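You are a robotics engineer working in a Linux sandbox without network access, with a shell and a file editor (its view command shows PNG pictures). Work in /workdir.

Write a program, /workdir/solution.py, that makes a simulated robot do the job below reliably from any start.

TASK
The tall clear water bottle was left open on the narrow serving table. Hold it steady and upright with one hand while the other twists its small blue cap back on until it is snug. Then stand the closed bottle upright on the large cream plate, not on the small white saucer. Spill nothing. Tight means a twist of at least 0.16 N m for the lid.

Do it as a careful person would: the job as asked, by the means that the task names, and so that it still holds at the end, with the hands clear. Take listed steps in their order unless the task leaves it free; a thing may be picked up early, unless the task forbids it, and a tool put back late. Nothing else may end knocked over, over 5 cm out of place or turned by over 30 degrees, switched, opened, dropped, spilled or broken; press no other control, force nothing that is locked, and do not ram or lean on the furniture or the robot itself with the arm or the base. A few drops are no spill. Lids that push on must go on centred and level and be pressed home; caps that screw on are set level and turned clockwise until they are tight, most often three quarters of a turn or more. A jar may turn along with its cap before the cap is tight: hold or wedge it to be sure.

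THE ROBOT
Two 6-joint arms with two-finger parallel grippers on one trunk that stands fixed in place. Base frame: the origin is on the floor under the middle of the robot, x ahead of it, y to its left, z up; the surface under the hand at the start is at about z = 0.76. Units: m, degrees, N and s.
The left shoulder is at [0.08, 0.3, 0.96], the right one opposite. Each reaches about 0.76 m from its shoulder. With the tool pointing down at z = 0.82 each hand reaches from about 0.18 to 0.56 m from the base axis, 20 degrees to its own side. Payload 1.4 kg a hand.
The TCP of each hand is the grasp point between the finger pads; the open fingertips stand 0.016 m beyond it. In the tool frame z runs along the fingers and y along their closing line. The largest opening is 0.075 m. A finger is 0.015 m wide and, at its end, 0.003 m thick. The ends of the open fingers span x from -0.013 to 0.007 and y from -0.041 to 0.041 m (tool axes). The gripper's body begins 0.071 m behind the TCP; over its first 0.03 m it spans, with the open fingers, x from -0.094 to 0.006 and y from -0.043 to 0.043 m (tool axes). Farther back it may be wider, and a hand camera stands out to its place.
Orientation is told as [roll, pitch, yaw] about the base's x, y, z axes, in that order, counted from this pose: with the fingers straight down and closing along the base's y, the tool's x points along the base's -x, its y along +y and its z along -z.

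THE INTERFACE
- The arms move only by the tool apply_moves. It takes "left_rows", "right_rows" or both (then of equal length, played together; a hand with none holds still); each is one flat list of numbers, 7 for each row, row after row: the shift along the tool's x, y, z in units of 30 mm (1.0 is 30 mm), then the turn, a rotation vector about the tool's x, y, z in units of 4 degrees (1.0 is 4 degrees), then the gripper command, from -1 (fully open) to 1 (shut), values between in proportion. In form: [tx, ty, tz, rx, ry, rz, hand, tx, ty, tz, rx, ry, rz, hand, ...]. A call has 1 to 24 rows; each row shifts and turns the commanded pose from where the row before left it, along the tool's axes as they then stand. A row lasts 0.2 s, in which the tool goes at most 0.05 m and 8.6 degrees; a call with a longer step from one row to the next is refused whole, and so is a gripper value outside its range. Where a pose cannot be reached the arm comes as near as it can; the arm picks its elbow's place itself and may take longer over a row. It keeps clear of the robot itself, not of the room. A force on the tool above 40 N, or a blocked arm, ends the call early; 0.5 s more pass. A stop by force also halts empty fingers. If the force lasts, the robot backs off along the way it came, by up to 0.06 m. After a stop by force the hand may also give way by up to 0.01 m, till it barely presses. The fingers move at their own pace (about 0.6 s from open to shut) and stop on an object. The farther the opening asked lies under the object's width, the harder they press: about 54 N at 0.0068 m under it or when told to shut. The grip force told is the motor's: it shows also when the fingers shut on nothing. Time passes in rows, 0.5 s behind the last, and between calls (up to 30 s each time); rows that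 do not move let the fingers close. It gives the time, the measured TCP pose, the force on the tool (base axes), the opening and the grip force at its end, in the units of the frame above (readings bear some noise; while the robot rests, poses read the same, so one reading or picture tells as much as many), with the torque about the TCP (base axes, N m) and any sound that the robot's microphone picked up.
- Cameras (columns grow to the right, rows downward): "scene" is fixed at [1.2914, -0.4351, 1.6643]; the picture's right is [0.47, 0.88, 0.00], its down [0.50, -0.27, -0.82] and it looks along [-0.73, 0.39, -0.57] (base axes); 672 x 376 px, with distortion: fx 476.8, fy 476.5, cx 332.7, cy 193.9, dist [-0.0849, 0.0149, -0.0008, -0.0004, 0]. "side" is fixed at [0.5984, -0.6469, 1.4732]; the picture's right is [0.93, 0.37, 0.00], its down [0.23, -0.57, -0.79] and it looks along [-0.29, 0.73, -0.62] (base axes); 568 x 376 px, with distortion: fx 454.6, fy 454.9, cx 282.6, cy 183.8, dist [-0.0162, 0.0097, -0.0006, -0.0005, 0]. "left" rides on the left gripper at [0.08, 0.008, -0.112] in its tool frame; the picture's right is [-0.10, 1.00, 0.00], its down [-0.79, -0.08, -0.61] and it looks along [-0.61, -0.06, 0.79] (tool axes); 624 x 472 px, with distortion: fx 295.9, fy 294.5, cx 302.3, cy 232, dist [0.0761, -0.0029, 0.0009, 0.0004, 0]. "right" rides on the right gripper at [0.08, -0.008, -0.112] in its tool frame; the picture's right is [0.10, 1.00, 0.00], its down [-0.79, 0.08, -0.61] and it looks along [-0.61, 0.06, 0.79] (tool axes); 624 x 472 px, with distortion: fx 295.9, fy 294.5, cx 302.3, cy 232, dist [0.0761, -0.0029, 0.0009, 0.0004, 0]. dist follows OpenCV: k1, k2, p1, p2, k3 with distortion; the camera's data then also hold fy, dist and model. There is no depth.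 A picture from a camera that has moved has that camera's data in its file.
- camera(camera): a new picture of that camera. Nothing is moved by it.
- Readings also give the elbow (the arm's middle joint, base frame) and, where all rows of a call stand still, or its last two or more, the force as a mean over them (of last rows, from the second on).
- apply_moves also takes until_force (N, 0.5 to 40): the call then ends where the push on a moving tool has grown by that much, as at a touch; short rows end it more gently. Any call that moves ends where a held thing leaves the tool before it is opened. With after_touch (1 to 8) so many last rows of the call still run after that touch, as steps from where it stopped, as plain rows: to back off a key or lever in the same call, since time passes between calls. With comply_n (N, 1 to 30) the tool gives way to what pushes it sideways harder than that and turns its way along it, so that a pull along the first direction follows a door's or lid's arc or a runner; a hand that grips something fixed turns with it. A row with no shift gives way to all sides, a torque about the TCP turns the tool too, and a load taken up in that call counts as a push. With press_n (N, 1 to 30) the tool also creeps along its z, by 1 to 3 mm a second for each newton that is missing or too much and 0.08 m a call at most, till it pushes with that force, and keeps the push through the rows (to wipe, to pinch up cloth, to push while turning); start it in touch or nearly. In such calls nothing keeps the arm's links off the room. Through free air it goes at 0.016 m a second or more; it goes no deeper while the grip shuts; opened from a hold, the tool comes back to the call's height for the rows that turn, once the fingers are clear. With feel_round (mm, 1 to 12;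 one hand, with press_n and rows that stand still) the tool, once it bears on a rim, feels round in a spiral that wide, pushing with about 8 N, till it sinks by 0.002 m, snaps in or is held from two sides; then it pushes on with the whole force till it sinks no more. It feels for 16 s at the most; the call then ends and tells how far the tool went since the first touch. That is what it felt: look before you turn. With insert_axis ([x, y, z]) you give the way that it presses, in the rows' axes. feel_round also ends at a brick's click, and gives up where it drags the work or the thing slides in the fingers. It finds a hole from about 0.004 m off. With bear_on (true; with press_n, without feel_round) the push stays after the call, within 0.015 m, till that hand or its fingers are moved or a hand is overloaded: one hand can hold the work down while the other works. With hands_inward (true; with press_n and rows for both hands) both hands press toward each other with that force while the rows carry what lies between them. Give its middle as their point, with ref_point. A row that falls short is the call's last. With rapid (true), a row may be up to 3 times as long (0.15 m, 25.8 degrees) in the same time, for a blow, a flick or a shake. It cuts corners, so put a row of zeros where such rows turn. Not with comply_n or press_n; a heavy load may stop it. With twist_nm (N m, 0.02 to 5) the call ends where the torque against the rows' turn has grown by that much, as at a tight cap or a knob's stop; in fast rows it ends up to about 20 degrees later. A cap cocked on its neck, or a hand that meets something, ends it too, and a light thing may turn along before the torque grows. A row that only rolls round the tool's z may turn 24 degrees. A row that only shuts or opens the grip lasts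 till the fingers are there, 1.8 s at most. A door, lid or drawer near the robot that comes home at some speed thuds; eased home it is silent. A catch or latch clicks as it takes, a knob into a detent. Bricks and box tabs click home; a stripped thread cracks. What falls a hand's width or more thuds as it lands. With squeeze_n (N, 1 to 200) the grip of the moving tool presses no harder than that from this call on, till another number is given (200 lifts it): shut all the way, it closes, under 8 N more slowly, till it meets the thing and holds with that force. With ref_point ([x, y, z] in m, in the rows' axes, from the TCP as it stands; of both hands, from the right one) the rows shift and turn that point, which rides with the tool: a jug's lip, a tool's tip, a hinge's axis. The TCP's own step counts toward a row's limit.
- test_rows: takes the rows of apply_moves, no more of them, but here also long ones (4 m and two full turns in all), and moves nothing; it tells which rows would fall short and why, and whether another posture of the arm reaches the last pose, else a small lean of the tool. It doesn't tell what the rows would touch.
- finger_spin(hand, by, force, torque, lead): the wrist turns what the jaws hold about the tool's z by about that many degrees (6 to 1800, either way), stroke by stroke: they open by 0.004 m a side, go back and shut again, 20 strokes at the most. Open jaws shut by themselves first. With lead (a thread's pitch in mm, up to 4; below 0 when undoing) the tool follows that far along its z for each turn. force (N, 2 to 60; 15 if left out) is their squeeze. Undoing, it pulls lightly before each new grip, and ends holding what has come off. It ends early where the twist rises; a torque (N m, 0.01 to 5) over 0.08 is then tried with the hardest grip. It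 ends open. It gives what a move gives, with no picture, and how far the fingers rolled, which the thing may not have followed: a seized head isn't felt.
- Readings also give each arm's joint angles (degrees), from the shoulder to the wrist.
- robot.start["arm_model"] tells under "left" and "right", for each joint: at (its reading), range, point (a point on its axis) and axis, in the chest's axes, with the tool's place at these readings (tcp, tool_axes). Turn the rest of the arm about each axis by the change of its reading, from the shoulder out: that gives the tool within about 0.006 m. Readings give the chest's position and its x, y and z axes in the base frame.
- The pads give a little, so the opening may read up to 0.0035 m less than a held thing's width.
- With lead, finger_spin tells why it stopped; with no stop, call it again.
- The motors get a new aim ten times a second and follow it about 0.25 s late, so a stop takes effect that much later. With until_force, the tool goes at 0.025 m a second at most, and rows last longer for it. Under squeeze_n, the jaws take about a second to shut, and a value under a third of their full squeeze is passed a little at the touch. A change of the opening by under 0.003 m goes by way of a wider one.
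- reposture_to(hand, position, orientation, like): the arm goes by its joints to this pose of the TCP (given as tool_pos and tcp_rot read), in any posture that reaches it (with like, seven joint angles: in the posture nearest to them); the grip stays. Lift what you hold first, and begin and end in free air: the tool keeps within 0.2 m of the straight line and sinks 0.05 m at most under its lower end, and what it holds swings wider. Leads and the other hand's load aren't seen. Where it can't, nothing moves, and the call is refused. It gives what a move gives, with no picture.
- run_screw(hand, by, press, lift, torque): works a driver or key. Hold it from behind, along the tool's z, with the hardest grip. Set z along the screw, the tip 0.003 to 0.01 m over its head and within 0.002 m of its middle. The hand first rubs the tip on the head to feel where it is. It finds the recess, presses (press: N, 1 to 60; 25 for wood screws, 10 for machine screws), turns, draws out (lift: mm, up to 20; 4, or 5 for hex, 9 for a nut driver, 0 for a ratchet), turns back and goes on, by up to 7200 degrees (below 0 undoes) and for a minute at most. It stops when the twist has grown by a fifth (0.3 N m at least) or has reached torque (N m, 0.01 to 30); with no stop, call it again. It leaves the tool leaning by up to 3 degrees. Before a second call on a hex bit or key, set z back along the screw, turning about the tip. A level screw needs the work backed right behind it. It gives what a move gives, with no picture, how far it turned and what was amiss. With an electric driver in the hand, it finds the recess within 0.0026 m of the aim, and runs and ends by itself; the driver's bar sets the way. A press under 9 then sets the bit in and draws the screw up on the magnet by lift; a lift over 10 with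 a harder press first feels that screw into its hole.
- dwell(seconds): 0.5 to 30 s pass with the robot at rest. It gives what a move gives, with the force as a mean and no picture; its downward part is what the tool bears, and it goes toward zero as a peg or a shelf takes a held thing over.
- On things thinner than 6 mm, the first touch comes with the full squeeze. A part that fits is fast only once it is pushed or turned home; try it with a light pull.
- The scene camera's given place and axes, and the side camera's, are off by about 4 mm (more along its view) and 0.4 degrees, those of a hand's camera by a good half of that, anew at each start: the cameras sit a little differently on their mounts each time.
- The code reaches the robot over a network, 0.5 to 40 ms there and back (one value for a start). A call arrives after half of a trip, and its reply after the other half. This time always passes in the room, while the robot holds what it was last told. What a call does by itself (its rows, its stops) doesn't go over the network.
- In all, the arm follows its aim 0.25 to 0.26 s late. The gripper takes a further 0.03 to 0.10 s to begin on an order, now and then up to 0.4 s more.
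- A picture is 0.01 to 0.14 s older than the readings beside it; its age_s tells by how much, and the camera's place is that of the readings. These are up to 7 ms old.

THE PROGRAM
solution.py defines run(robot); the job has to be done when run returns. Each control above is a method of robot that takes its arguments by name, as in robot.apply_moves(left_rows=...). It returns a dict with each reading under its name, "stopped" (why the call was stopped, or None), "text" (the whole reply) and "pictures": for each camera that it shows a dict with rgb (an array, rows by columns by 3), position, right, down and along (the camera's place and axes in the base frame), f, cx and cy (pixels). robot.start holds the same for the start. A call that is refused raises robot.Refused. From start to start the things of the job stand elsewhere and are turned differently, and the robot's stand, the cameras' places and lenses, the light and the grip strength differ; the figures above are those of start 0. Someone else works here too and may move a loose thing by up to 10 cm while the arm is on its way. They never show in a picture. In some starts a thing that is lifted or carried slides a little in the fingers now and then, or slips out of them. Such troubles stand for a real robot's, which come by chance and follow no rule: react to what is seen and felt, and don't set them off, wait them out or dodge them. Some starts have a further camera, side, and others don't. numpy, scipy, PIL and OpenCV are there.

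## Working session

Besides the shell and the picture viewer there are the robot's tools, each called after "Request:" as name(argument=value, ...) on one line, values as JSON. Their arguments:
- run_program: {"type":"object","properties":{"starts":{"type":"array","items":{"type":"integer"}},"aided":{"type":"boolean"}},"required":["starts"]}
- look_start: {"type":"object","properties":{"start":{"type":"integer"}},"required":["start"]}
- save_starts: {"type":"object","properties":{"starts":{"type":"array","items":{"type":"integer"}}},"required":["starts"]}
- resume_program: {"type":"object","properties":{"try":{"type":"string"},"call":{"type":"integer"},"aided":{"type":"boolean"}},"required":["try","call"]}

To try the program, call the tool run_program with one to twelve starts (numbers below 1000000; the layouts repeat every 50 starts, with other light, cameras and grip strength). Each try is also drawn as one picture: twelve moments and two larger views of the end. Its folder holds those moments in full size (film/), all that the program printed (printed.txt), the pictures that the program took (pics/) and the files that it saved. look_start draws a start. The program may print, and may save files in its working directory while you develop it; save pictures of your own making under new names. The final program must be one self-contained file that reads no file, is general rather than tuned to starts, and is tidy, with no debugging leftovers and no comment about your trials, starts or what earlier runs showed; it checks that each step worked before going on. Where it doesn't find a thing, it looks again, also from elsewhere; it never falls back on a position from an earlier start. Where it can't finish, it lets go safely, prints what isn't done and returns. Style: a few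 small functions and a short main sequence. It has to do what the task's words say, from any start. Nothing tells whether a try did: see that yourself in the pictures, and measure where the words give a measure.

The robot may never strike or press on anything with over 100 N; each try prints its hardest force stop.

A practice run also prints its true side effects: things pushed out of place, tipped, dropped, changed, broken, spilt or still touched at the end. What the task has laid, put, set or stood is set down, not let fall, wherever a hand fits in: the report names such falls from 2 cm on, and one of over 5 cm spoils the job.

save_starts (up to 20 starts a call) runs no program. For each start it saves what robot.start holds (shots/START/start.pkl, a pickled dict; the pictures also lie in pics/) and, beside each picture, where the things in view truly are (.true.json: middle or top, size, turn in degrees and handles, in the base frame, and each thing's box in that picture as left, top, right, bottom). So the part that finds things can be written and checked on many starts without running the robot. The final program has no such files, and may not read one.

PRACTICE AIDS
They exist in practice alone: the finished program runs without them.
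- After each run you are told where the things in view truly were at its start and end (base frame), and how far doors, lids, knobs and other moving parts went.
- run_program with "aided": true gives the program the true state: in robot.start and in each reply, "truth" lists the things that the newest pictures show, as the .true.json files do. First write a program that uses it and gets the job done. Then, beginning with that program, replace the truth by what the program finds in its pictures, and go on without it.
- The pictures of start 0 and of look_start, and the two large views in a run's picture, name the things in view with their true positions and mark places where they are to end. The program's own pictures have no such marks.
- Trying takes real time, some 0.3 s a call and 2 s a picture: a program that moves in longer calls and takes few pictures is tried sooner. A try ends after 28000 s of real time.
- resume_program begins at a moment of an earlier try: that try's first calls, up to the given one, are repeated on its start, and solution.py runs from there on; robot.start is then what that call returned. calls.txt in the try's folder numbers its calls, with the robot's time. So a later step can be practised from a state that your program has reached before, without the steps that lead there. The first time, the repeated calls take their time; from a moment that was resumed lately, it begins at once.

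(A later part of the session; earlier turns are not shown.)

Request:
run_program(starts=[9000,9002,9004,9005,9006,9007,9008,9009,9010,9011,9012,9014])

```text
start 9000: the program ran to its end; ended at 247 s after 240 calls; force stops 0; side effects: none; picture: runs/095_start9000/film.png
truly, at the start (base frame, m): water bottle middle [0.449, -0.039, 0.866], turned -11.0 degrees; side plate middle [0.448, 0.275, 0.77], turned -150.0 degrees; lid middle [0.48, -0.221, 0.766], turned -90.0 degrees; cloth napkin middle [0.823, -0.251, 0.768]
truly, at the end (base frame, m): water bottle middle [0.461, 0.276, 0.873], turned 69.0 degrees; side plate middle [0.448, 0.275, 0.77], turned -150.0 degrees; lid middle [0.461, 0.276, 0.976], turned 107.0 degrees
The cap is tight after 268 degrees, with 0.42 N m at the wrist.
Trouble: the bottle slipped in the hand
Done: the closed bottle stands on the plate.

start 9002: the program ran to its end; ended at 267 s after 263 calls; force stops 0; side effects: none; picture: runs/095_start9002/film.png
truly, at the start (base frame, m): water bottle middle [0.504, -0.282, 0.866], turned 118.0 degrees; side plate middle [0.582, 0.335, 0.77], turned 47.0 degrees; lid middle [0.63, -0.293, 0.766], turned -90.0 degrees
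truly, at the end (base frame, m): water bottle middle [0.595, 0.328, 0.873], turned 167.0 degrees; side plate middle [0.582, 0.335, 0.77], turned 47.0 degrees; lid middle [0.595, 0.328, 0.976], turned 64.0 degrees
The cap is tight after 272 degrees, with 0.42 N m at the wrist.
Done: the closed bottle stands on the plate.

start 9004: the program ran to its end; ended at 222 s after 207 calls; force stops 0; side effects: none; picture: runs/095_start9004/film.png
truly, at the start (base frame, m): water bottle middle [0.545, -0.158, 0.866], turned -19.0 degrees; side plate middle [0.447, 0.268, 0.77], turned -80.0 degrees; lid middle [0.53, -0.246, 0.766], turned -90.0 degrees
truly, at the end (base frame, m): water bottle middle [0.448, 0.264, 0.873], turned 48.0 degrees; side plate middle [0.447, 0.268, 0.77], turned -80.0 degrees; lid middle [0.448, 0.264, 0.976], turned 92.0 degrees
The cap is tight after 262 degrees, with 0.44 N m at the wrist.
Done: the closed bottle stands on the plate.

start 9005: the program ran to its end; ended at 232 s after 203 calls; force stops 0; side effects: none; picture: runs/095_start9005/film.png
truly, at the start (base frame, m): water bottle middle [0.349, -0.174, 0.866], turned -25.0 degrees; side plate middle [0.471, 0.247, 0.77], turned -7.0 degrees; lid middle [0.409, -0.29, 0.766], turned -90.0 degrees
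truly, at the end (base frame, m): water bottle middle [0.483, 0.242, 0.873], turned 41.0 degrees; side plate middle [0.471, 0.247, 0.77], turned -7.0 degrees; lid middle [0.483, 0.242, 0.976], turned 92.0 degrees
The cap is tight after 271 degrees, with 0.53 N m at the wrist.
Done: the closed bottle stands on the plate.

start 9006: the program ran to its end; ended at 223 s after 210 calls; force stops 0; side effects: none; picture: runs/095_start9006/film.png
truly, at the start (base frame, m): water bottle middle [0.504, -0.232, 0.866], turned -104.0 degrees; side plate middle [0.603, 0.249, 0.77], turned 142.0 degrees; lid middle [0.63, -0.267, 0.766], turned -90.0 degrees
truly, at the end (base frame, m): water bottle middle [0.604, 0.247, 0.873], turned -58.0 degrees; side plate middle [0.603, 0.249, 0.77], turned 142.0 degrees; lid middle [0.604, 0.247, 0.976], turned 54.0 degrees
The cap is tight after 269 degrees, with 0.51 N m at the wrist.
Done: the closed bottle stands on the plate.

start 9007: the program ran to its end; ended at 210 s after 186 calls; force stops 0; side effects: none; picture: runs/095_start9007/film.png
truly, at the start (base frame, m): water bottle middle [0.351, -0.138, 0.866], turned -115.0 degrees; side plate middle [0.511, 0.396, 0.77], turned 1.0 degrees; lid middle [0.48, -0.284, 0.766], turned -90.0 degrees; cloth napkin middle [0.823, -0.251, 0.768]
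truly, at the end (base frame, m): water bottle middle [0.511, 0.392, 0.873], turned -43.0 degrees; side plate middle [0.511, 0.396, 0.77], turned 1.0 degrees; lid middle [0.511, 0.392, 0.976], turned 98.0 degrees
The cap is tight after 273 degrees, with 0.44 N m at the wrist.
Done: the closed bottle stands on the plate.

start 9008: the program ran to its end; ended at 248 s after 250 calls; force stops 0; side effects: none; picture: runs/095_start9008/film.png
truly, at the start (base frame, m): water bottle middle [0.487, -0.011, 0.866], turned 119.0 degrees; side plate middle [0.412, 0.409, 0.77], turned -75.0 degrees; lid middle [0.48, -0.195, 0.766], turned -90.0 degrees; cloth napkin middle [0.823, -0.251, 0.768]
truly, at the end (base frame, m): water bottle middle [0.416, 0.408, 0.873], turned -156.0 degrees; side plate middle [0.412, 0.409, 0.77], turned -75.0 degrees; lid middle [0.416, 0.408, 0.976], turned 104.0 degrees
The cap is tight after 272 degrees, with 0.54 N m at the wrist.
Done: the closed bottle stands on the plate.

start 9009: the program ran to its end; ended at 214 s after 202 calls; force stops 0; side effects: none; picture: runs/095_start9009/film.png
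truly, at the start (base frame, m): water bottle middle [0.435, -0.035, 0.866], turned -164.0 degrees; side plate middle [0.533, 0.281, 0.77], turned 113.0 degrees; lid middle [0.53, -0.243, 0.766], turned -90.0 degrees
truly, at the end (base frame, m): water bottle middle [0.546, 0.28, 0.873], turned -130.0 degrees; side plate middle [0.533, 0.281, 0.77], turned 113.0 degrees; lid middle [0.546, 0.28, 0.976], turned 59.0 degrees
The cap is tight after 273 degrees, with 0.50 N m at the wrist.
Done: the closed bottle stands on the plate.

start 9010: the program ran to its end; ended at 214 s after 194 calls; force stops 0; side effects: none; picture: runs/095_start9010/film.png
truly, at the start (base frame, m): water bottle middle [0.425, -0.112, 0.866], turned 140.0 degrees; side plate middle [0.531, 0.149, 0.77], turned -124.0 degrees; lid middle [0.52, -0.34, 0.766], turned -90.0 degrees; cloth napkin middle [0.823, -0.251, 0.768]
truly, at the end (base frame, m): water bottle middle [0.529, 0.143, 0.873], turned 170.0 degrees; side plate middle [0.531, 0.149, 0.77], turned -124.0 degrees; lid middle [0.529, 0.143, 0.976], turned 63.0 degrees
The cap is tight after 267 degrees, with 0.59 N m at the wrist.
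Done: the closed bottle stands on the plate.

start 9011: the program ran to its end; ended at 277 s after 263 calls; force stops 0; side effects: none; picture: runs/095_start9011/film.png
truly, at the start (base frame, m): water bottle middle [0.51, -0.323, 0.866], turned -159.0 degrees; side plate middle [0.524, 0.272, 0.77], turned 148.0 degrees; lid middle [0.601, -0.39, 0.766], turned -90.0 degrees
truly, at the end (base frame, m): water bottle middle [0.525, 0.266, 0.873], turned -80.0 degrees; side plate middle [0.524, 0.272, 0.77], turned 148.0 degrees; lid middle [0.525, 0.266, 0.976], turned 74.0 degrees
The cap is tight after 277 degrees, with 0.42 N m at the wrist.
Done: the closed bottle stands on the plate.

start 9012: the program ran to its end; ended at 239 s after 217 calls; force stops 0; side effects: none; picture: runs/095_start9012/film.png
truly, at the start (base frame, m): water bottle middle [0.46, -0.382, 0.866], turned 78.0 degrees; side plate middle [0.538, 0.247, 0.77], turned 93.0 degrees; lid middle [0.48, -0.466, 0.766], turned -90.0 degrees
truly, at the end (base frame, m): water bottle middle [0.548, 0.251, 0.873], turned 130.0 degrees; side plate middle [0.538, 0.247, 0.77], turned 93.0 degrees; lid middle [0.548, 0.251, 0.976], turned 79.0 degrees
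The cap is tight after 274 degrees, with 0.56 N m at the wrist.
Done: the closed bottle stands on the plate.

start 9014: the program ran to its end; ended at 226 s after 201 calls; force stops 0; side effects: none; picture: runs/095_start9014/film.png
truly, at the start (base frame, m): water bottle middle [0.401, -0.205, 0.866], turned -147.0 degrees; side plate middle [0.495, 0.259, 0.77], turned 47.0 degrees; lid middle [0.48, -0.345, 0.766], turned -90.0 degrees; cloth napkin middle [0.823, -0.201, 0.768]
truly, at the end (base frame, m): water bottle middle [0.5, 0.254, 0.873], turned -95.0 degrees; side plate middle [0.495, 0.259, 0.77], turned 47.0 degrees; lid middle [0.5, 0.254, 0.976], turned 74.0 degrees
The cap is tight after 274 degrees, with 0.59 N m at the wrist.
Done: the closed bottle stands on the plate.
```

View /workdir/runs/095_start9000/film.png

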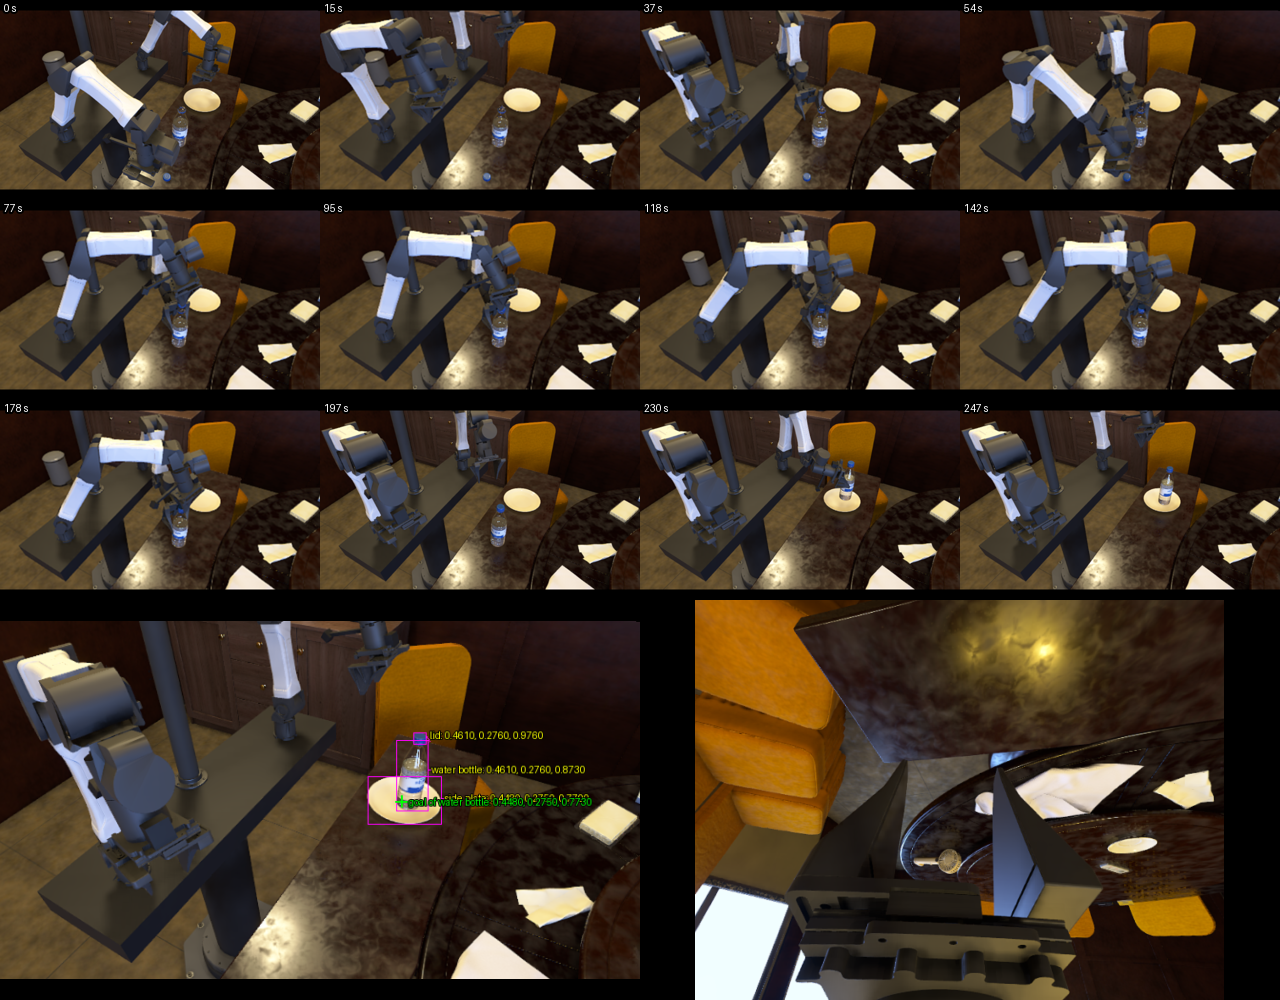

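Request:
run_program(starts=[9015,9016,9017,9018,9019,9020,9022,9025,9026,9029,9030,9031])

```text
start 9015: the program ran to its end; ended at 232 s after 223 calls; force stops 0; side effects: none; picture: runs/096_start9015/film.png
truly, at the start (base frame, m): water bottle middle [0.502, -0.116, 0.866], turned -45.0 degrees; side plate middle [0.446, 0.283, 0.77], turned -88.0 degrees; lid middle [0.53, -0.349, 0.766], turned -90.0 degrees
truly, at the end (base frame, m): water bottle middle [0.457, 0.284, 0.873], turned 29.0 degrees; side plate middle [0.446, 0.283, 0.77], turned -88.0 degrees; lid middle [0.457, 0.284, 0.976], turned 103.0 degrees
The cap is tight after 273 degrees, with 0.50 N m at the wrist.
Done: the closed bottle stands on the plate.

start 9016: the program ran to its end; ended at 307 s after 274 calls; force stops 0; side effects: none; picture: runs/096_start9016/film.png
truly, at the start (base frame, m): water bottle middle [0.409, -0.434, 0.866], turned -38.0 degrees; side plate middle [0.55, 0.225, 0.77], turned -83.0 degrees; lid middle [0.53, -0.494, 0.766], turned -90.0 degrees
truly, at the end (base frame, m): water bottle middle [0.555, 0.223, 0.873], turned 40.0 degrees; side plate middle [0.55, 0.225, 0.77], turned -83.0 degrees; lid middle [0.555, 0.223, 0.976], turned 79.0 degrees
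Trouble: the bottle has slid down in the hand
The cap is tight after 273 degrees, with 0.48 N m at the wrist.
Done: the closed bottle stands on the plate.

start 9017: the program ran to its end; ended at 256 s after 249 calls; force stops 0; side effects: none; picture: runs/096_start9017/film.png
truly, at the start (base frame, m): water bottle middle [0.486, -0.031, 0.866], turned 135.0 degrees; side plate middle [0.571, 0.304, 0.77], turned -169.0 degrees; lid middle [0.58, -0.201, 0.766], turned -90.0 degrees
truly, at the end (base frame, m): water bottle middle [0.57, 0.297, 0.873], turned 166.0 degrees; side plate middle [0.571, 0.304, 0.77], turned -169.0 degrees; lid middle [0.57, 0.297, 0.976], turned 51.0 degrees
The cap is tight after 271 degrees, with 0.44 N m at the wrist.
Trouble: the bottle slipped in the hand
Done: the closed bottle stands on the plate.

start 9018: the program ran to its end; ended at 431 s after 388 calls; force stops 0; side effects: none; picture: runs/096_start9018/film.png
truly, at the start (base frame, m): water bottle middle [0.532, -0.336, 0.866], turned 174.0 degrees; side plate middle [0.576, 0.184, 0.77], turned 154.0 degrees; lid middle [0.48, -0.483, 0.766], turned -90.0 degrees
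truly, at the end (base frame, m): water bottle middle [0.582, 0.171, 0.873], turned -139.0 degrees; side plate middle [0.576, 0.184, 0.77], turned 154.0 degrees; lid middle [0.582, 0.171, 0.976], turned 77.0 degrees
Trouble: the bottle has slid down in the hand
Trouble: the cap did not go onto the neck
The cap is tight after 270 degrees, with 0.49 N m at the wrist.
Done: the closed bottle stands on the plate.

start 9019: the program ran to its end; ended at 193 s after 172 calls; force stops 0; side effects: none; picture: runs/096_start9019/film.png
truly, at the start (base frame, m): water bottle middle [0.377, -0.164, 0.866], turned -88.0 degrees; side plate middle [0.471, 0.284, 0.77], turned 33.0 degrees; lid middle [0.48, -0.3, 0.766], turned -90.0 degrees; cloth napkin middle [0.823, -0.301, 0.768]
truly, at the end (base frame, m): water bottle middle [0.478, 0.272, 0.873], turned -19.0 degrees; side plate middle [0.471, 0.284, 0.77], turned 33.0 degrees; lid middle [0.478, 0.272, 0.976], turned 92.0 degrees
The cap is tight after 273 degrees, with 0.46 N m at the wrist.
Done: the closed bottle stands on the plate.

start 9020: the program ran to its end; ended at 181 s after 170 calls; force stops 0; side effects: none; picture: runs/096_start9020/film.png
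truly, at the start (base frame, m): water bottle middle [0.404, -0.115, 0.866], turned -135.0 degrees; side plate middle [0.526, 0.293, 0.77], turned -79.0 degrees; lid middle [0.48, -0.251, 0.766], turned -90.0 degrees; cloth napkin middle [0.823, -0.251, 0.768]
truly, at the end (base frame, m): water bottle middle [0.53, 0.286, 0.873], turned -86.0 degrees; side plate middle [0.526, 0.293, 0.77], turned -79.0 degrees; lid middle [0.53, 0.286, 0.976], turned 70.0 degrees
The cap is tight after 273 degrees, with 0.52 N m at the wrist.
Done: the closed bottle stands on the plate.

start 9022: the program ran to its end; ended at 258 s after 256 calls; force stops 0; side effects: none; picture: runs/096_start9022/film.png
truly, at the start (base frame, m): water bottle middle [0.51, 0.033, 0.866], turned -123.0 degrees; side plate middle [0.495, 0.46, 0.77], turned -11.0 degrees; lid middle [0.48, -0.155, 0.766], turned -90.0 degrees
truly, at the end (base frame, m): water bottle middle [0.498, 0.454, 0.873], turned -83.0 degrees; side plate middle [0.495, 0.46, 0.77], turned -11.0 degrees; lid middle [0.498, 0.454, 0.976], turned 57.0 degrees
The cap is tight after 272 degrees, with 0.44 N m at the wrist.
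Done: the closed bottle stands on the plate.

start 9025: the program ran to its end; ended at 307 s after 275 calls; force stops 0; side effects: none; picture: runs/096_start9025/film.png
truly, at the start (base frame, m): water bottle middle [0.549, -0.29, 0.866], turned -70.0 degrees; side plate middle [0.41, 0.31, 0.77], turned -177.0 degrees; lid middle [0.48, -0.347, 0.766], turned -90.0 degrees; cloth napkin middle [0.823, -0.301, 0.768]
truly, at the end (base frame, m): water bottle middle [0.411, 0.321, 0.873], turned 59.0 degrees; side plate middle [0.41, 0.31, 0.77], turned -177.0 degrees; lid middle [0.411, 0.321, 0.976], turned 134.0 degrees
Trouble: the bottle slipped in the hand
The cap is tight after 271 degrees, with 0.49 N m at the wrist.
Done: the closed bottle stands on the plate.

start 9026: the program ran to its end; ended at 257 s after 234 calls; force stops 0; side effects: none; picture: runs/096_start9026/film.png
truly, at the start (base frame, m): water bottle middle [0.37, -0.515, 0.866], turned -73.0 degrees; side plate middle [0.495, 0.108, 0.77], turned 55.0 degrees; lid middle [0.48, -0.567, 0.766], turned -90.0 degrees
truly, at the end (base frame, m): water bottle middle [0.503, 0.1, 0.873], turned 20.0 degrees; side plate middle [0.495, 0.108, 0.77], turned 55.0 degrees; lid middle [0.503, 0.1, 0.976], turned 84.0 degrees
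The cap is tight after 269 degrees, with 0.42 N m at the wrist.
Done: the closed bottle stands on the plate.

start 9029: the program ran to its end; ended at 326 s after 290 calls; force stops 0; side effects: none; picture: runs/096_start9029/film.png
truly, at the start (base frame, m): water bottle middle [0.47, -0.31, 0.866], turned -20.0 degrees; side plate middle [0.399, 0.143, 0.77], turned 176.0 degrees; lid middle [0.48, -0.446, 0.766], turned -90.0 degrees
truly, at the end (base frame, m): water bottle middle [0.406, 0.139, 0.873], turned -8.0 degrees; side plate middle [0.399, 0.143, 0.77], turned 176.0 degrees; lid middle [0.406, 0.139, 0.976], turned 33.0 degrees
Trouble: the bottle has slid down in the hand
The cap is tight after 275 degrees, with 0.53 N m at the wrist.
Trouble: the bottle slipped in the hand
Done: the closed bottle stands on the plate.

start 9030: the program ran to its end; ended at 264 s after 238 calls; force stops 0; side effects: none; picture: runs/096_start9030/film.png
truly, at the start (base frame, m): water bottle middle [0.529, -0.138, 0.866], turned -117.0 degrees; side plate middle [0.421, 0.246, 0.77], turned 117.0 degrees; lid middle [0.48, -0.307, 0.766], turned -90.0 degrees; cloth napkin middle [0.823, -0.251, 0.768]
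truly, at the end (base frame, m): water bottle middle [0.424, 0.256, 0.873], turned -50.0 degrees; side plate middle [0.421, 0.246, 0.77], turned 117.0 degrees; lid middle [0.424, 0.256, 0.976], turned 102.0 degrees
Trouble: the bottle has slid down in the hand
The cap is tight after 269 degrees, with 0.50 N m at the wrist.
Done: the closed bottle stands on the plate.

start 9031: the program ran to its end; ended at 196 s after 182 calls; force stops 0; side effects: none; picture: runs/096_start9031/film.png
truly, at the start (base frame, m): water bottle middle [0.446, -0.137, 0.866], turned 19.0 degrees; side plate middle [0.605, 0.228, 0.77], turned -151.0 degrees; lid middle [0.58, -0.292, 0.766], turned -90.0 degrees
truly, at the end (base frame, m): water bottle middle [0.612, 0.228, 0.873], turned 68.0 degrees; side plate middle [0.605, 0.228, 0.77], turned -151.0 degrees; lid middle [0.612, 0.228, 0.976], turned 72.0 degrees
The cap is tight after 276 degrees, with 0.54 N m at the wrist.
Done: the closed bottle stands on the plate.
```

View /workdir/runs/096_start9018/film.png

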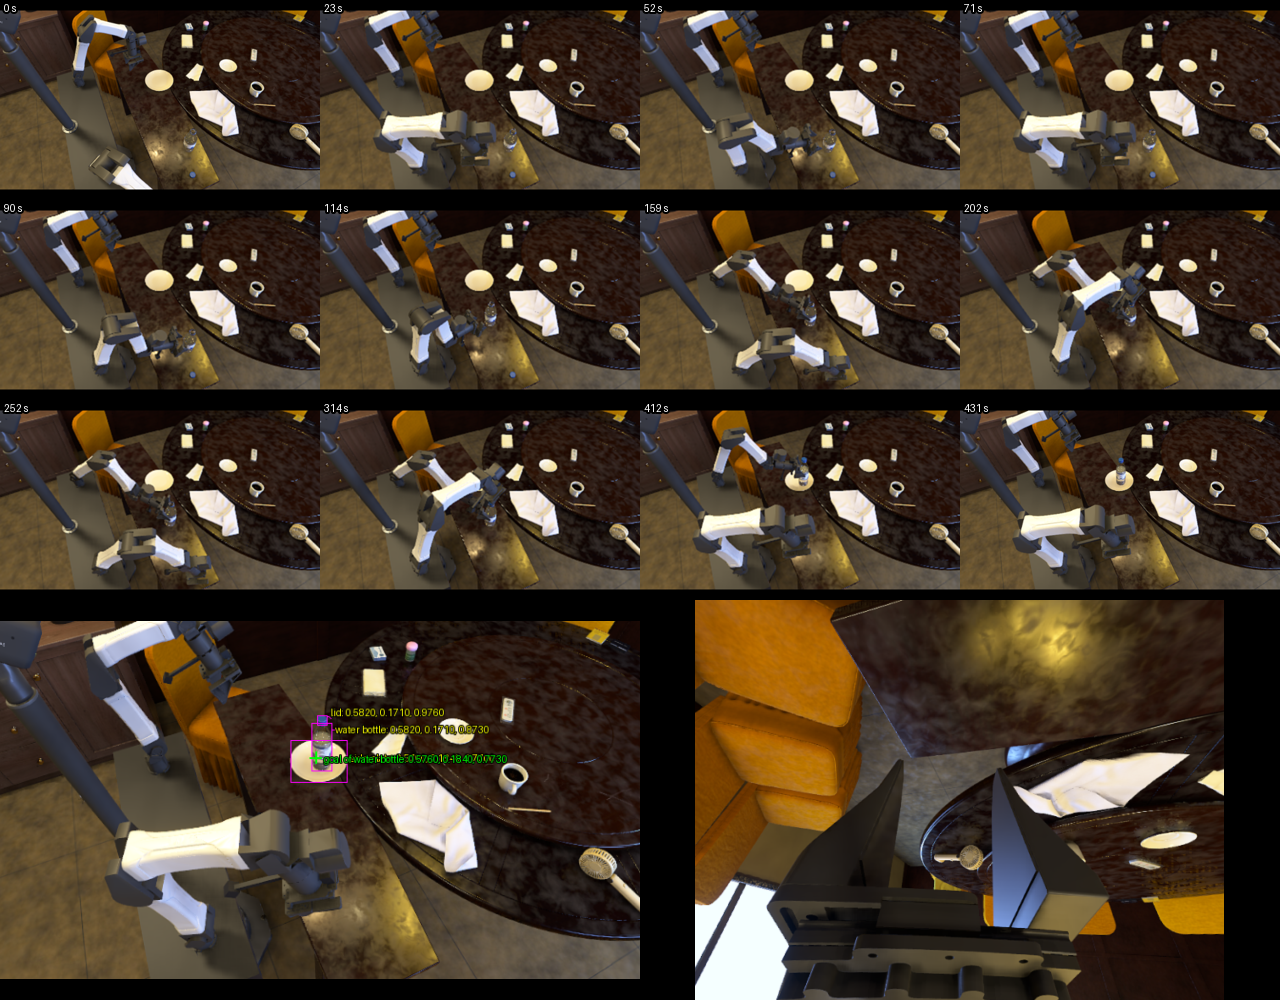

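Request:
run_program(starts=[9033,9034,9035,9036,9037,9039,9040,9041,9042,9043,9044,9045])

```text
start 9033: the program ran to its end; ended at 244 s after 228 calls; force stops 0; side effects: none; picture: runs/097_start9033/film.png
truly, at the start (base frame, m): water bottle middle [0.528, -0.107, 0.866], turned -36.0 degrees; side plate middle [0.46, 0.39, 0.77], turned -77.0 degrees; lid middle [0.48, -0.204, 0.766], turned -90.0 degrees; cloth napkin middle [0.823, -0.251, 0.768]
truly, at the end (base frame, m): water bottle middle [0.464, 0.392, 0.873], turned 49.0 degrees; side plate middle [0.46, 0.39, 0.77], turned -77.0 degrees; lid middle [0.464, 0.392, 0.976], turned 102.0 degrees
The cap is tight after 272 degrees, with 0.67 N m at the wrist.
Done: the closed bottle stands on the plate.

start 9034: the program ran to its end; ended at 218 s after 199 calls; force stops 0; side effects: none; picture: runs/097_start9034/film.png
truly, at the start (base frame, m): water bottle middle [0.49, -0.083, 0.866], turned 107.0 degrees; side plate middle [0.528, 0.342, 0.77], turned -5.0 degrees; lid middle [0.48, -0.265, 0.766], turned -90.0 degrees; cloth napkin middle [0.823, -0.301, 0.768]
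truly, at the end (base frame, m): water bottle middle [0.521, 0.338, 0.873], turned 152.0 degrees; side plate middle [0.528, 0.342, 0.77], turned -5.0 degrees; lid middle [0.521, 0.338, 0.976], turned 66.0 degrees
The cap is tight after 272 degrees, with 0.52 N m at the wrist.
Done: the closed bottle stands on the plate.

start 9035: the program ran to its end; ended at 211 s after 198 calls; force stops 0; side effects: none; picture: runs/097_start9035/film.png
truly, at the start (base frame, m): water bottle middle [0.43, -0.157, 0.866], turned -107.0 degrees; side plate middle [0.448, 0.359, 0.77], turned 157.0 degrees; lid middle [0.409, -0.34, 0.766], turned -90.0 degrees; cloth napkin middle [0.823, -0.251, 0.768]
truly, at the end (base frame, m): water bottle middle [0.457, 0.358, 0.873], turned -17.0 degrees; side plate middle [0.448, 0.359, 0.77], turned 157.0 degrees; lid middle [0.457, 0.358, 0.976], turned 119.0 degrees
The cap is tight after 277 degrees, with 0.58 N m at the wrist.
Done: the closed bottle stands on the plate.

start 9036: the program ran to its end; ended at 198 s after 179 calls; force stops 0; side effects: none; picture: runs/097_start9036/film.png
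truly, at the start (base frame, m): water bottle middle [0.471, -0.186, 0.866], turned -131.0 degrees; side plate middle [0.455, 0.28, 0.77], turned 145.0 degrees; lid middle [0.519, -0.34, 0.766], turned -90.0 degrees; cloth napkin middle [0.823, -0.251, 0.768]
truly, at the end (base frame, m): water bottle middle [0.47, 0.275, 0.873], turned -55.0 degrees; side plate middle [0.455, 0.28, 0.77], turned 145.0 degrees; lid middle [0.47, 0.275, 0.976], turned 97.0 degrees
The cap is tight after 274 degrees, with 0.52 N m at the wrist.
Done: the closed bottle stands on the plate.

start 9037: the program ran to its end; ended at 224 s after 198 calls; force stops 0; side effects: none; picture: runs/097_start9037/film.png
truly, at the start (base frame, m): water bottle middle [0.388, -0.299, 0.866], turned 78.0 degrees; side plate middle [0.502, 0.114, 0.77], turned 162.0 degrees; lid middle [0.53, -0.497, 0.766], turned -90.0 degrees; cloth napkin middle [0.873, -0.251, 0.768]
truly, at the end (base frame, m): water bottle middle [0.507, 0.11, 0.873], turned 114.0 degrees; side plate middle [0.502, 0.114, 0.77], turned 162.0 degrees; lid middle [0.507, 0.11, 0.976], turned 72.0 degrees
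The cap is tight after 270 degrees, with 0.52 N m at the wrist.
Done: the closed bottle stands on the plate.

start 9039: the program ran to its end; ended at 225 s after 209 calls; force stops 0; side effects: none; picture: runs/097_start9039/film.png
truly, at the start (base frame, m): water bottle middle [0.484, -0.123, 0.866], turned 55.0 degrees; side plate middle [0.442, 0.361, 0.77], turned 146.0 degrees; lid middle [0.547, -0.34, 0.766], turned -90.0 degrees; cloth napkin middle [0.823, -0.251, 0.768]
truly, at the end (base frame, m): water bottle middle [0.434, 0.351, 0.873], turned 139.0 degrees; side plate middle [0.442, 0.361, 0.77], turned 146.0 degrees; lid middle [0.434, 0.351, 0.976], turned 120.0 degrees
The cap is tight after 270 degrees, with 0.45 N m at the wrist.
Done: the closed bottle stands on the plate.

start 9040: the program ran to its end; ended at 248 s after 229 calls; force stops 0; side effects: none; picture: runs/097_start9040/film.png
truly, at the start (base frame, m): water bottle middle [0.343, -0.111, 0.866], turned -53.0 degrees; side plate middle [0.469, 0.213, 0.77], turned 120.0 degrees; lid middle [0.48, -0.263, 0.766], turned -90.0 degrees; cloth napkin middle [0.823, -0.251, 0.768]
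truly, at the end (base frame, m): water bottle middle [0.47, 0.21, 0.873], turned 17.0 degrees; side plate middle [0.469, 0.213, 0.77], turned 120.0 degrees; lid middle [0.47, 0.21, 0.976], turned 95.0 degrees
The cap is tight after 272 degrees, with 0.54 N m at the wrist.
Done: the closed bottle stands on the plate.

start 9041: the program ran to its end; ended at 308 s after 277 calls; force stops 1, the hardest at 40 N; side effects: none; picture: runs/097_start9041/film.png
truly, at the start (base frame, m): water bottle middle [0.421, -0.32, 0.866], turned 132.0 degrees; side plate middle [0.465, 0.063, 0.77], turned -4.0 degrees; lid middle [0.48, -0.435, 0.766], turned -90.0 degrees
truly, at the end (base frame, m): water bottle middle [0.462, 0.06, 0.873], turned 169.0 degrees; side plate middle [0.465, 0.063, 0.77], turned -4.0 degrees; lid middle [0.462, 0.06, 0.976], turned 56.0 degrees
Trouble: the bottle slipped in the hand
Trouble: stopped in row 14 (right hand): the force on the tool passed its limit at 40 N (the readings are from after the stop) (hand on the other arm); the commanded pose is now the measured one
The cap is tight after 265 degrees, with 0.42 N m at the wrist.
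Done: the closed bottle stands on the plate.

start 9042: the program ran to its end; ended at 250 s after 228 calls; force stops 0; side effects: none; picture: runs/097_start9042/film.png
truly, at the start (base frame, m): water bottle middle [0.46, -0.292, 0.866], turned -130.0 degrees; side plate middle [0.389, 0.248, 0.77], turned -4.0 degrees; lid middle [0.43, -0.498, 0.766], turned -90.0 degrees
truly, at the end (base frame, m): water bottle middle [0.408, 0.248, 0.873], turned -36.0 degrees; side plate middle [0.389, 0.248, 0.77], turned -4.0 degrees; lid middle [0.408, 0.248, 0.976], turned 125.0 degrees
The cap is tight after 268 degrees, with 0.46 N m at the wrist.
Done: the closed bottle stands on the plate.

start 9043: the program ran to its end; ended at 247 s after 234 calls; force stops 0; side effects: none; picture: runs/097_start9043/film.png
truly, at the start (base frame, m): water bottle middle [0.474, -0.208, 0.866], turned -46.0 degrees; side plate middle [0.5, 0.191, 0.77], turned -59.0 degrees; lid middle [0.443, -0.34, 0.766], turned -90.0 degrees; cloth napkin middle [0.823, -0.251, 0.768]
truly, at the end (base frame, m): water bottle middle [0.498, 0.191, 0.873], turned -9.0 degrees; side plate middle [0.5, 0.191, 0.77], turned -59.0 degrees; lid middle [0.498, 0.191, 0.976], turned 59.0 degrees
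The cap is tight after 272 degrees, with 0.57 N m at the wrist.
Done: the closed bottle stands on the plate.

start 9044: the program ran to its end; ended at 254 s after 221 calls; force stops 0; side effects: none; picture: runs/097_start9044/film.png
truly, at the start (base frame, m): water bottle middle [0.345, -0.586, 0.866], turned -7.0 degrees; side plate middle [0.395, 0.091, 0.77], turned -115.0 degrees; lid middle [0.43, -0.539, 0.766], turned -90.0 degrees
truly, at the end (base frame, m): water bottle middle [0.389, 0.087, 0.873], turned 71.0 degrees; side plate middle [0.395, 0.091, 0.77], turned -115.0 degrees; lid middle [0.389, 0.087, 0.976], turned 54.0 degrees
The cap is tight after 272 degrees, with 0.56 N m at the wrist.
Done: the closed bottle stands on the plate.

start 9045: the program ran to its end; ended at 214 s after 190 calls; force stops 0; side effects: none; picture: runs/097_start9045/film.png
truly, at the start (base frame, m): water bottle middle [0.392, -0.226, 0.866], turned -20.0 degrees; side plate middle [0.468, 0.324, 0.77], turned 161.0 degrees; lid middle [0.48, -0.244, 0.766], turned -90.0 degrees; cloth napkin middle [0.823, -0.301, 0.768]
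truly, at the end (base frame, m): water bottle middle [0.484, 0.324, 0.873], turned 56.0 degrees; side plate middle [0.468, 0.324, 0.77], turned 161.0 degrees; lid middle [0.484, 0.324, 0.976], turned 91.0 degrees
The cap is tight after 270 degrees, with 0.65 N m at the wrist.
Done: the closed bottle stands on the plate.
```

View /workdir/runs/097_start9041/film.png

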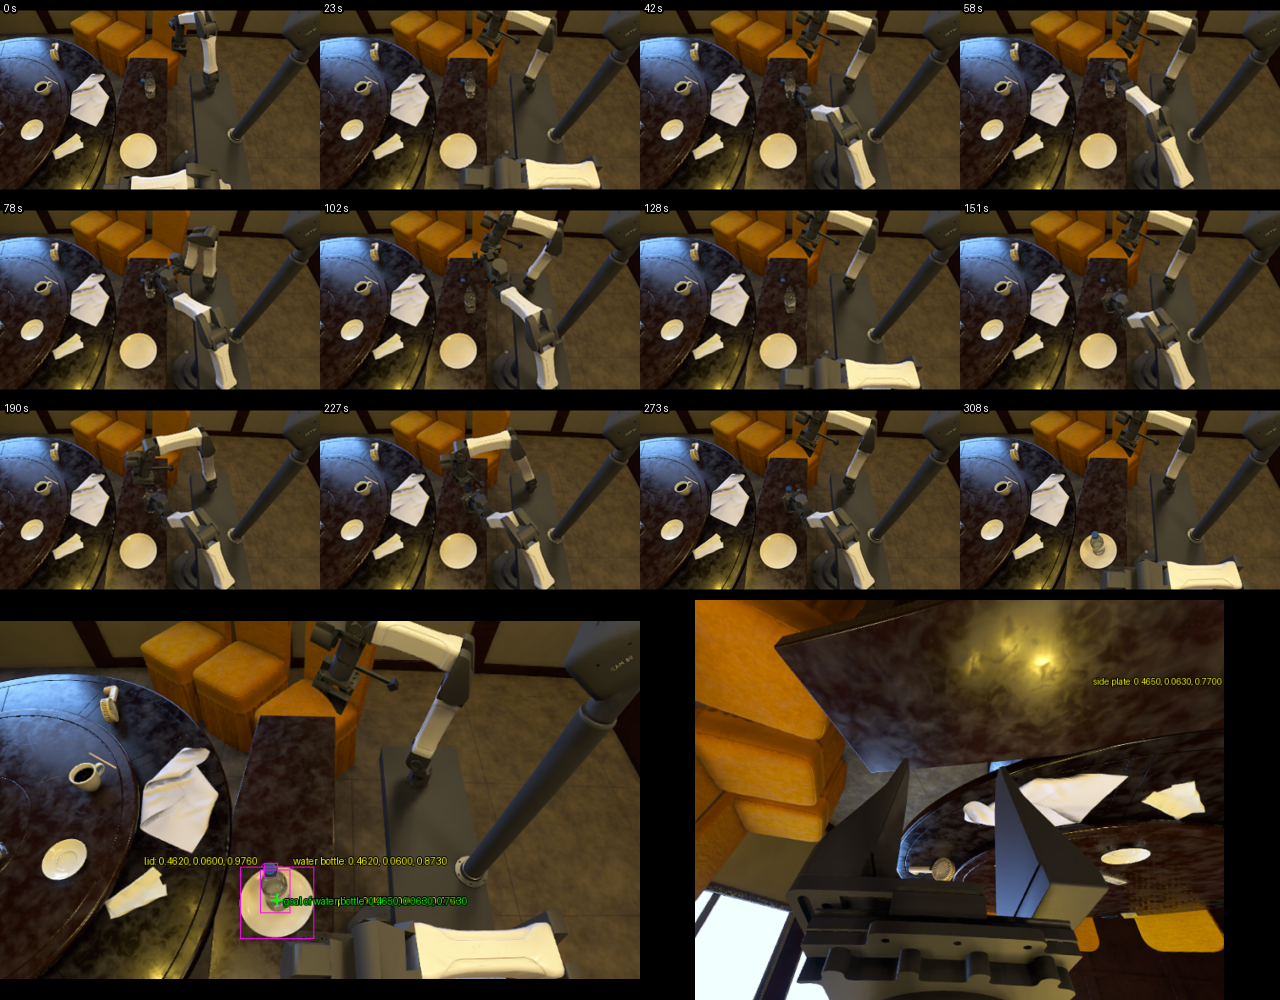

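```bash
cd /workdir; ls runs/097_start9041 runs/097_start9041/pics | head -150; cut -c1-200 runs/097_start9041/calls.txt | sed -n 1,280p
```

```text
runs/097_start9041:
calls.txt
film
film.png
pics
printed.txt
solution.py

runs/097_start9041/pics:
000_left.json
000_left.png
000_right.json
000_right.png
000_scene.json
000_scene.png
000_side.json
000_side.png
008_scene.json
008_scene.png
009_side.json
009_side.png
011_right.json
011_right.png
014_right.json
014_right.png
016_right.json
016_right.png
018_left.json
018_left.png
021_left.json
021_left.png
029_left.json
029_left.png
030_scene.json
030_scene.png
031_side.json
031_side.png
033_left.json
033_left.png
037_left.json
037_left.png
041_left.json
041_left.png
062_right.json
062_right.png
063_scene.json
063_scene.png
064_side.json
064_side.png
066_right.json
066_right.png
072_right.json
072_right.png
075_right.json
075_right.png
085_right.json
085_right.png
087_right.json
087_right.png
090_right.json
090_right.png
092_right.json
092_right.png
107_scene.json
107_scene.png
108_side.json
108_side.png
110_right.json
110_right.png
112_right.json
112_right.png
115_right.json
115_right.png
117_left.json
117_left.png
119_left.json
119_left.png
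127_left.json
127_left.png
128_scene.json
128_scene.png
129_side.json
129_side.png
131_left.json
131_left.png
135_left.json
135_left.png
140_left.json
140_left.png
152_right.json
152_right.png
154_right.json
154_right.png
160_right.json
160_right.png
165_right.json
165_right.png
178_right.json
178_right.png
179_right.json
179_right.png
183_right.json
183_right.png
188_right.json
188_right.png
196_right.json
196_right.png
202_right.json
202_right.png
208_right.json
208_right.png
213_right.json
213_right.png
218_right.json
218_right.png
222_right.json
222_right.png
234_right.json
234_right.png
244_right.json
244_right.png
249_right.json
249_right.png
257_right.json
257_right.png
263_right.json
263_right.png
274_scene.json
274_scene.png
275_side.json
275_side.png
277_left.json
277_left.png
279_left.json
279_left.png
281_left.json
281_left.png
283_left.json
283_left.png
285_left.json
285_left.png
287_left.json
287_left.png
289_left.json
289_left.png
292_left.json
292_left.png
294_left.json
294_left.png
295_scene.json
1 1.2 s apply_moves
2 3.1 s apply_moves
3 5.7 s apply_moves
4 6.8 s apply_moves
5 8.7 s apply_moves
6 9.8 s apply_moves
7 9.8 s camera
8 9.9 s camera
9 13.4 s apply_moves
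10 13.4 s camera
11 15.6 s apply_moves
12 15.6 s camera
13 17.8 s apply_moves
14 17.8 s camera
15 20.3 s apply_moves
16 20.3 s camera
17 22.9 s apply_moves
18 22.9 s camera
19 26.4 s apply_moves
20 27.3 s apply_moves
21 28.1 s apply_moves
22 33.5 s apply_moves
23 36.4 s apply_moves
24 36.4 s camera
25 36.5 s camera
26 36.5 s camera
27 39.0 s apply_moves
28 39.0 s camera
29 41.0 s apply_moves
30 41.7 s apply_moves
31 41.7 s camera
32 43.0 s apply_moves
33 43.9 s apply_moves
34 44.6 s apply_moves
35 44.6 s camera
36 46.1 s apply_moves
37 46.8 s apply_moves
38 47.5 s apply_moves
39 48.3 s apply_moves
40 49.8 s apply_moves
41 50.5 s apply_moves
42 52.1 s apply_moves
43 54.8 s apply_moves
44 56.4 s apply_moves
45 58.3 s apply_moves
46 59.8 s apply_moves
47 60.5 s apply_moves
48 61.8 s apply_moves
49 64.4 s apply_moves
50 65.2 s apply_moves
51 67.8 s apply_moves
52 67.8 s camera
53 67.8 s camera
54 67.8 s camera
55 70.6 s apply_moves
56 70.6 s camera
57 72.5 s apply_moves
58 73.2 s apply_moves
59 73.9 s apply_moves
60 74.7 s apply_moves
61 74.7 s camera
62 76.0 s apply_moves
63 76.8 s apply_moves
64 76.8 s camera
65 78.3 s apply_moves
66 79.0 s apply_moves
67 79.8 s apply_moves
68 81.1 s apply_moves
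69 81.8 s apply_moves
70 83.6 s apply_moves
71 85.4 s apply_moves
72 85.4 s camera
73 87.3 s apply_moves
74 87.3 s camera
75 89.3 s apply_moves
76 89.3 s camera
77 90.8 s apply_moves
78 90.8 s camera
79 91.8 s apply_moves
80 92.7 s apply_moves
81 95.2 s apply_moves
82 96.3 s apply_moves
83 98.4 s apply_moves
84 101.6 s apply_moves
85 102.7 s apply_moves
86 103.4 s apply_moves
87 108.8 s apply_moves
88 109.7 s apply_moves
89 111.2 s apply_moves
90 111.2 s camera
91 111.3 s camera
92 114.8 s apply_moves
93 114.8 s camera
94 117.0 s apply_moves
95 117.0 s camera
96 119.2 s apply_moves
97 119.2 s camera
98 121.7 s apply_moves
99 121.7 s camera
100 124.3 s apply_moves
101 124.3 s camera
102 127.8 s apply_moves
103 128.5 s apply_moves
104 129.2 s apply_moves
105 134.6 s apply_moves
106 135.6 s apply_moves
107 135.6 s camera
108 135.6 s camera
109 135.6 s camera
110 138.5 s apply_moves
111 138.5 s camera
112 140.4 s apply_moves
113 141.2 s apply_moves
114 141.9 s apply_moves
115 141.9 s camera
116 143.3 s apply_moves
117 144.0 s apply_moves
118 144.7 s apply_moves
119 144.7 s camera
120 146.3 s apply_moves
121 147.0 s apply_moves
122 147.7 s apply_moves
123 148.4 s apply_moves
124 149.9 s apply_moves
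125 150.7 s apply_moves
126 151.4 s apply_moves
127 153.0 s apply_moves
128 153.7 s apply_moves
129 156.9 s apply_moves
130 156.9 s camera
131 158.3 s apply_moves
132 158.3 s camera
133 159.5 s apply_moves
134 160.4 s apply_moves
135 161.1 s apply_moves
136 161.8 s apply_moves
137 161.8 s camera
138 162.6 s apply_moves
139 163.3 s apply_moves
140 164.1 s apply_moves
141 164.9 s apply_moves
142 164.9 s camera
143 166.1 s apply_moves
144 166.8 s apply_moves
145 167.6 s apply_moves
146 168.3 s apply_moves
147 169.8 s apply_moves
148 171.3 s apply_moves
149 172.4 s apply_moves
150 174.6 s apply_moves
151 177.4 s apply_moves
152 180.6 s apply_moves
153 180.6 s camera
154 180.8 s camera
155 182.0 s apply_moves
156 182.8 s apply_moves
157 183.5 s apply_moves
158 183.5 s camera
159 184.3 s apply_moves
160 185.1 s apply_moves
161 185.9 s apply_moves
162 186.6 s apply_moves
163 186.6 s camera
164 190.1 s apply_moves
165 191.1 s apply_moves
166 192.0 s apply_moves
167 192.9 s apply_moves
168 193.8 s apply_moves
169 194.7 s apply_moves
170 194.7 s camera
171 197.8 s apply_moves
172 198.7 s apply_moves
173 199.6 s apply_moves
174 200.6 s apply_moves
175 200.6 s camera
176 203.5 s apply_moves
177 204.2 s apply_moves
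178 205.1 s apply_moves
179 206.2 s apply_moves
180 209.6 s apply_moves
181 209.6 s camera
182 211.0 s apply_moves
183 211.7 s apply_moves
184 212.4 s apply_moves
185 212.5 s camera
186 213.4 s apply_moves
187 214.2 s apply_moves
188 214.9 s apply_moves
189 215.6 s apply_moves
190 215.6 s camera
191 216.6 s apply_moves
192 217.3 s apply_moves
193 218.0 s apply_moves
194 218.0 s camera
195 219.0 s apply_moves
196 219.7 s apply_moves
197 220.4 s apply_moves
198 221.2 s apply_moves
199 222.7 s apply_moves
200 227.1 s apply_moves
201 227.8 s apply_moves
202 228.7 s apply_moves
203 229.6 s apply_moves
204 233.6 s apply_moves
205 233.6 s camera
206 234.6 s apply_moves
207 235.3 s apply_moves
208 236.1 s apply_moves
209 236.8 s apply_moves
210 237.7 s apply_moves
211 238.4 s apply_moves
212 239.2 s apply_moves
213 239.9 s apply_moves
214 239.9 s camera
215 240.7 s apply_moves
216 241.4 s apply_moves
217 242.1 s apply_moves
218 242.8 s apply_moves
219 242.9 s camera
220 244.4 s apply_moves
221 249.2 s apply_moves
222 249.9 s apply_moves
223 250.9 s apply_moves
224 251.8 s apply_moves
225 255.8 s apply_moves
226 255.8 s camera
227 256.6 s apply_moves
228 257.4 s apply_moves
229 258.1 s apply_moves
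230 259.4 s apply_moves
231 260.1 s apply_moves
232 260.1 s camera
233 261.9 s apply_moves
234 263.0 s apply_moves
235 263.7 s apply_moves
236 264.4 s apply_moves
237 265.1 s apply_moves
238 266.1 s apply_moves
239 267.2 s apply_moves
240 268.7 s apply_moves
241 272.7 s apply_moves
242 272.7 s camera
243 272.7 s camera
244 275.0 s apply_moves
245 275.1 s camera
246 277.1 s apply_moves
247 277.1 s camera
248 279.1 s apply_moves
249 279.1 s camera
250 281.0 s apply_moves
251 281.0 s camera
252 283.0 s apply_moves
253 283.0 s camera
254 284.9 s apply_moves
255 285.0 s camera
256 286.9 s apply_moves
257 286.9 s camera
258 288.9 s apply_moves
259 288.9 s camera
260 290.8 s apply_moves
261 290.9 s camera
262 291.1 s camera
263 291.1 s camera
264 293.2 s apply_moves
265 294.7 s apply_moves
266 295.6 s apply_moves
267 298.2 s apply_moves
268 298.9 s apply_moves
269 298.9 s camera
270 300.4 s apply_moves
271 302.4 s apply_moves
272 304.7 s apply_moves
273 304.7 s camera
274 304.7 s camera
275 304.8 s camera
276 306.9 s apply_moves
277 307.7 s apply_moves
```

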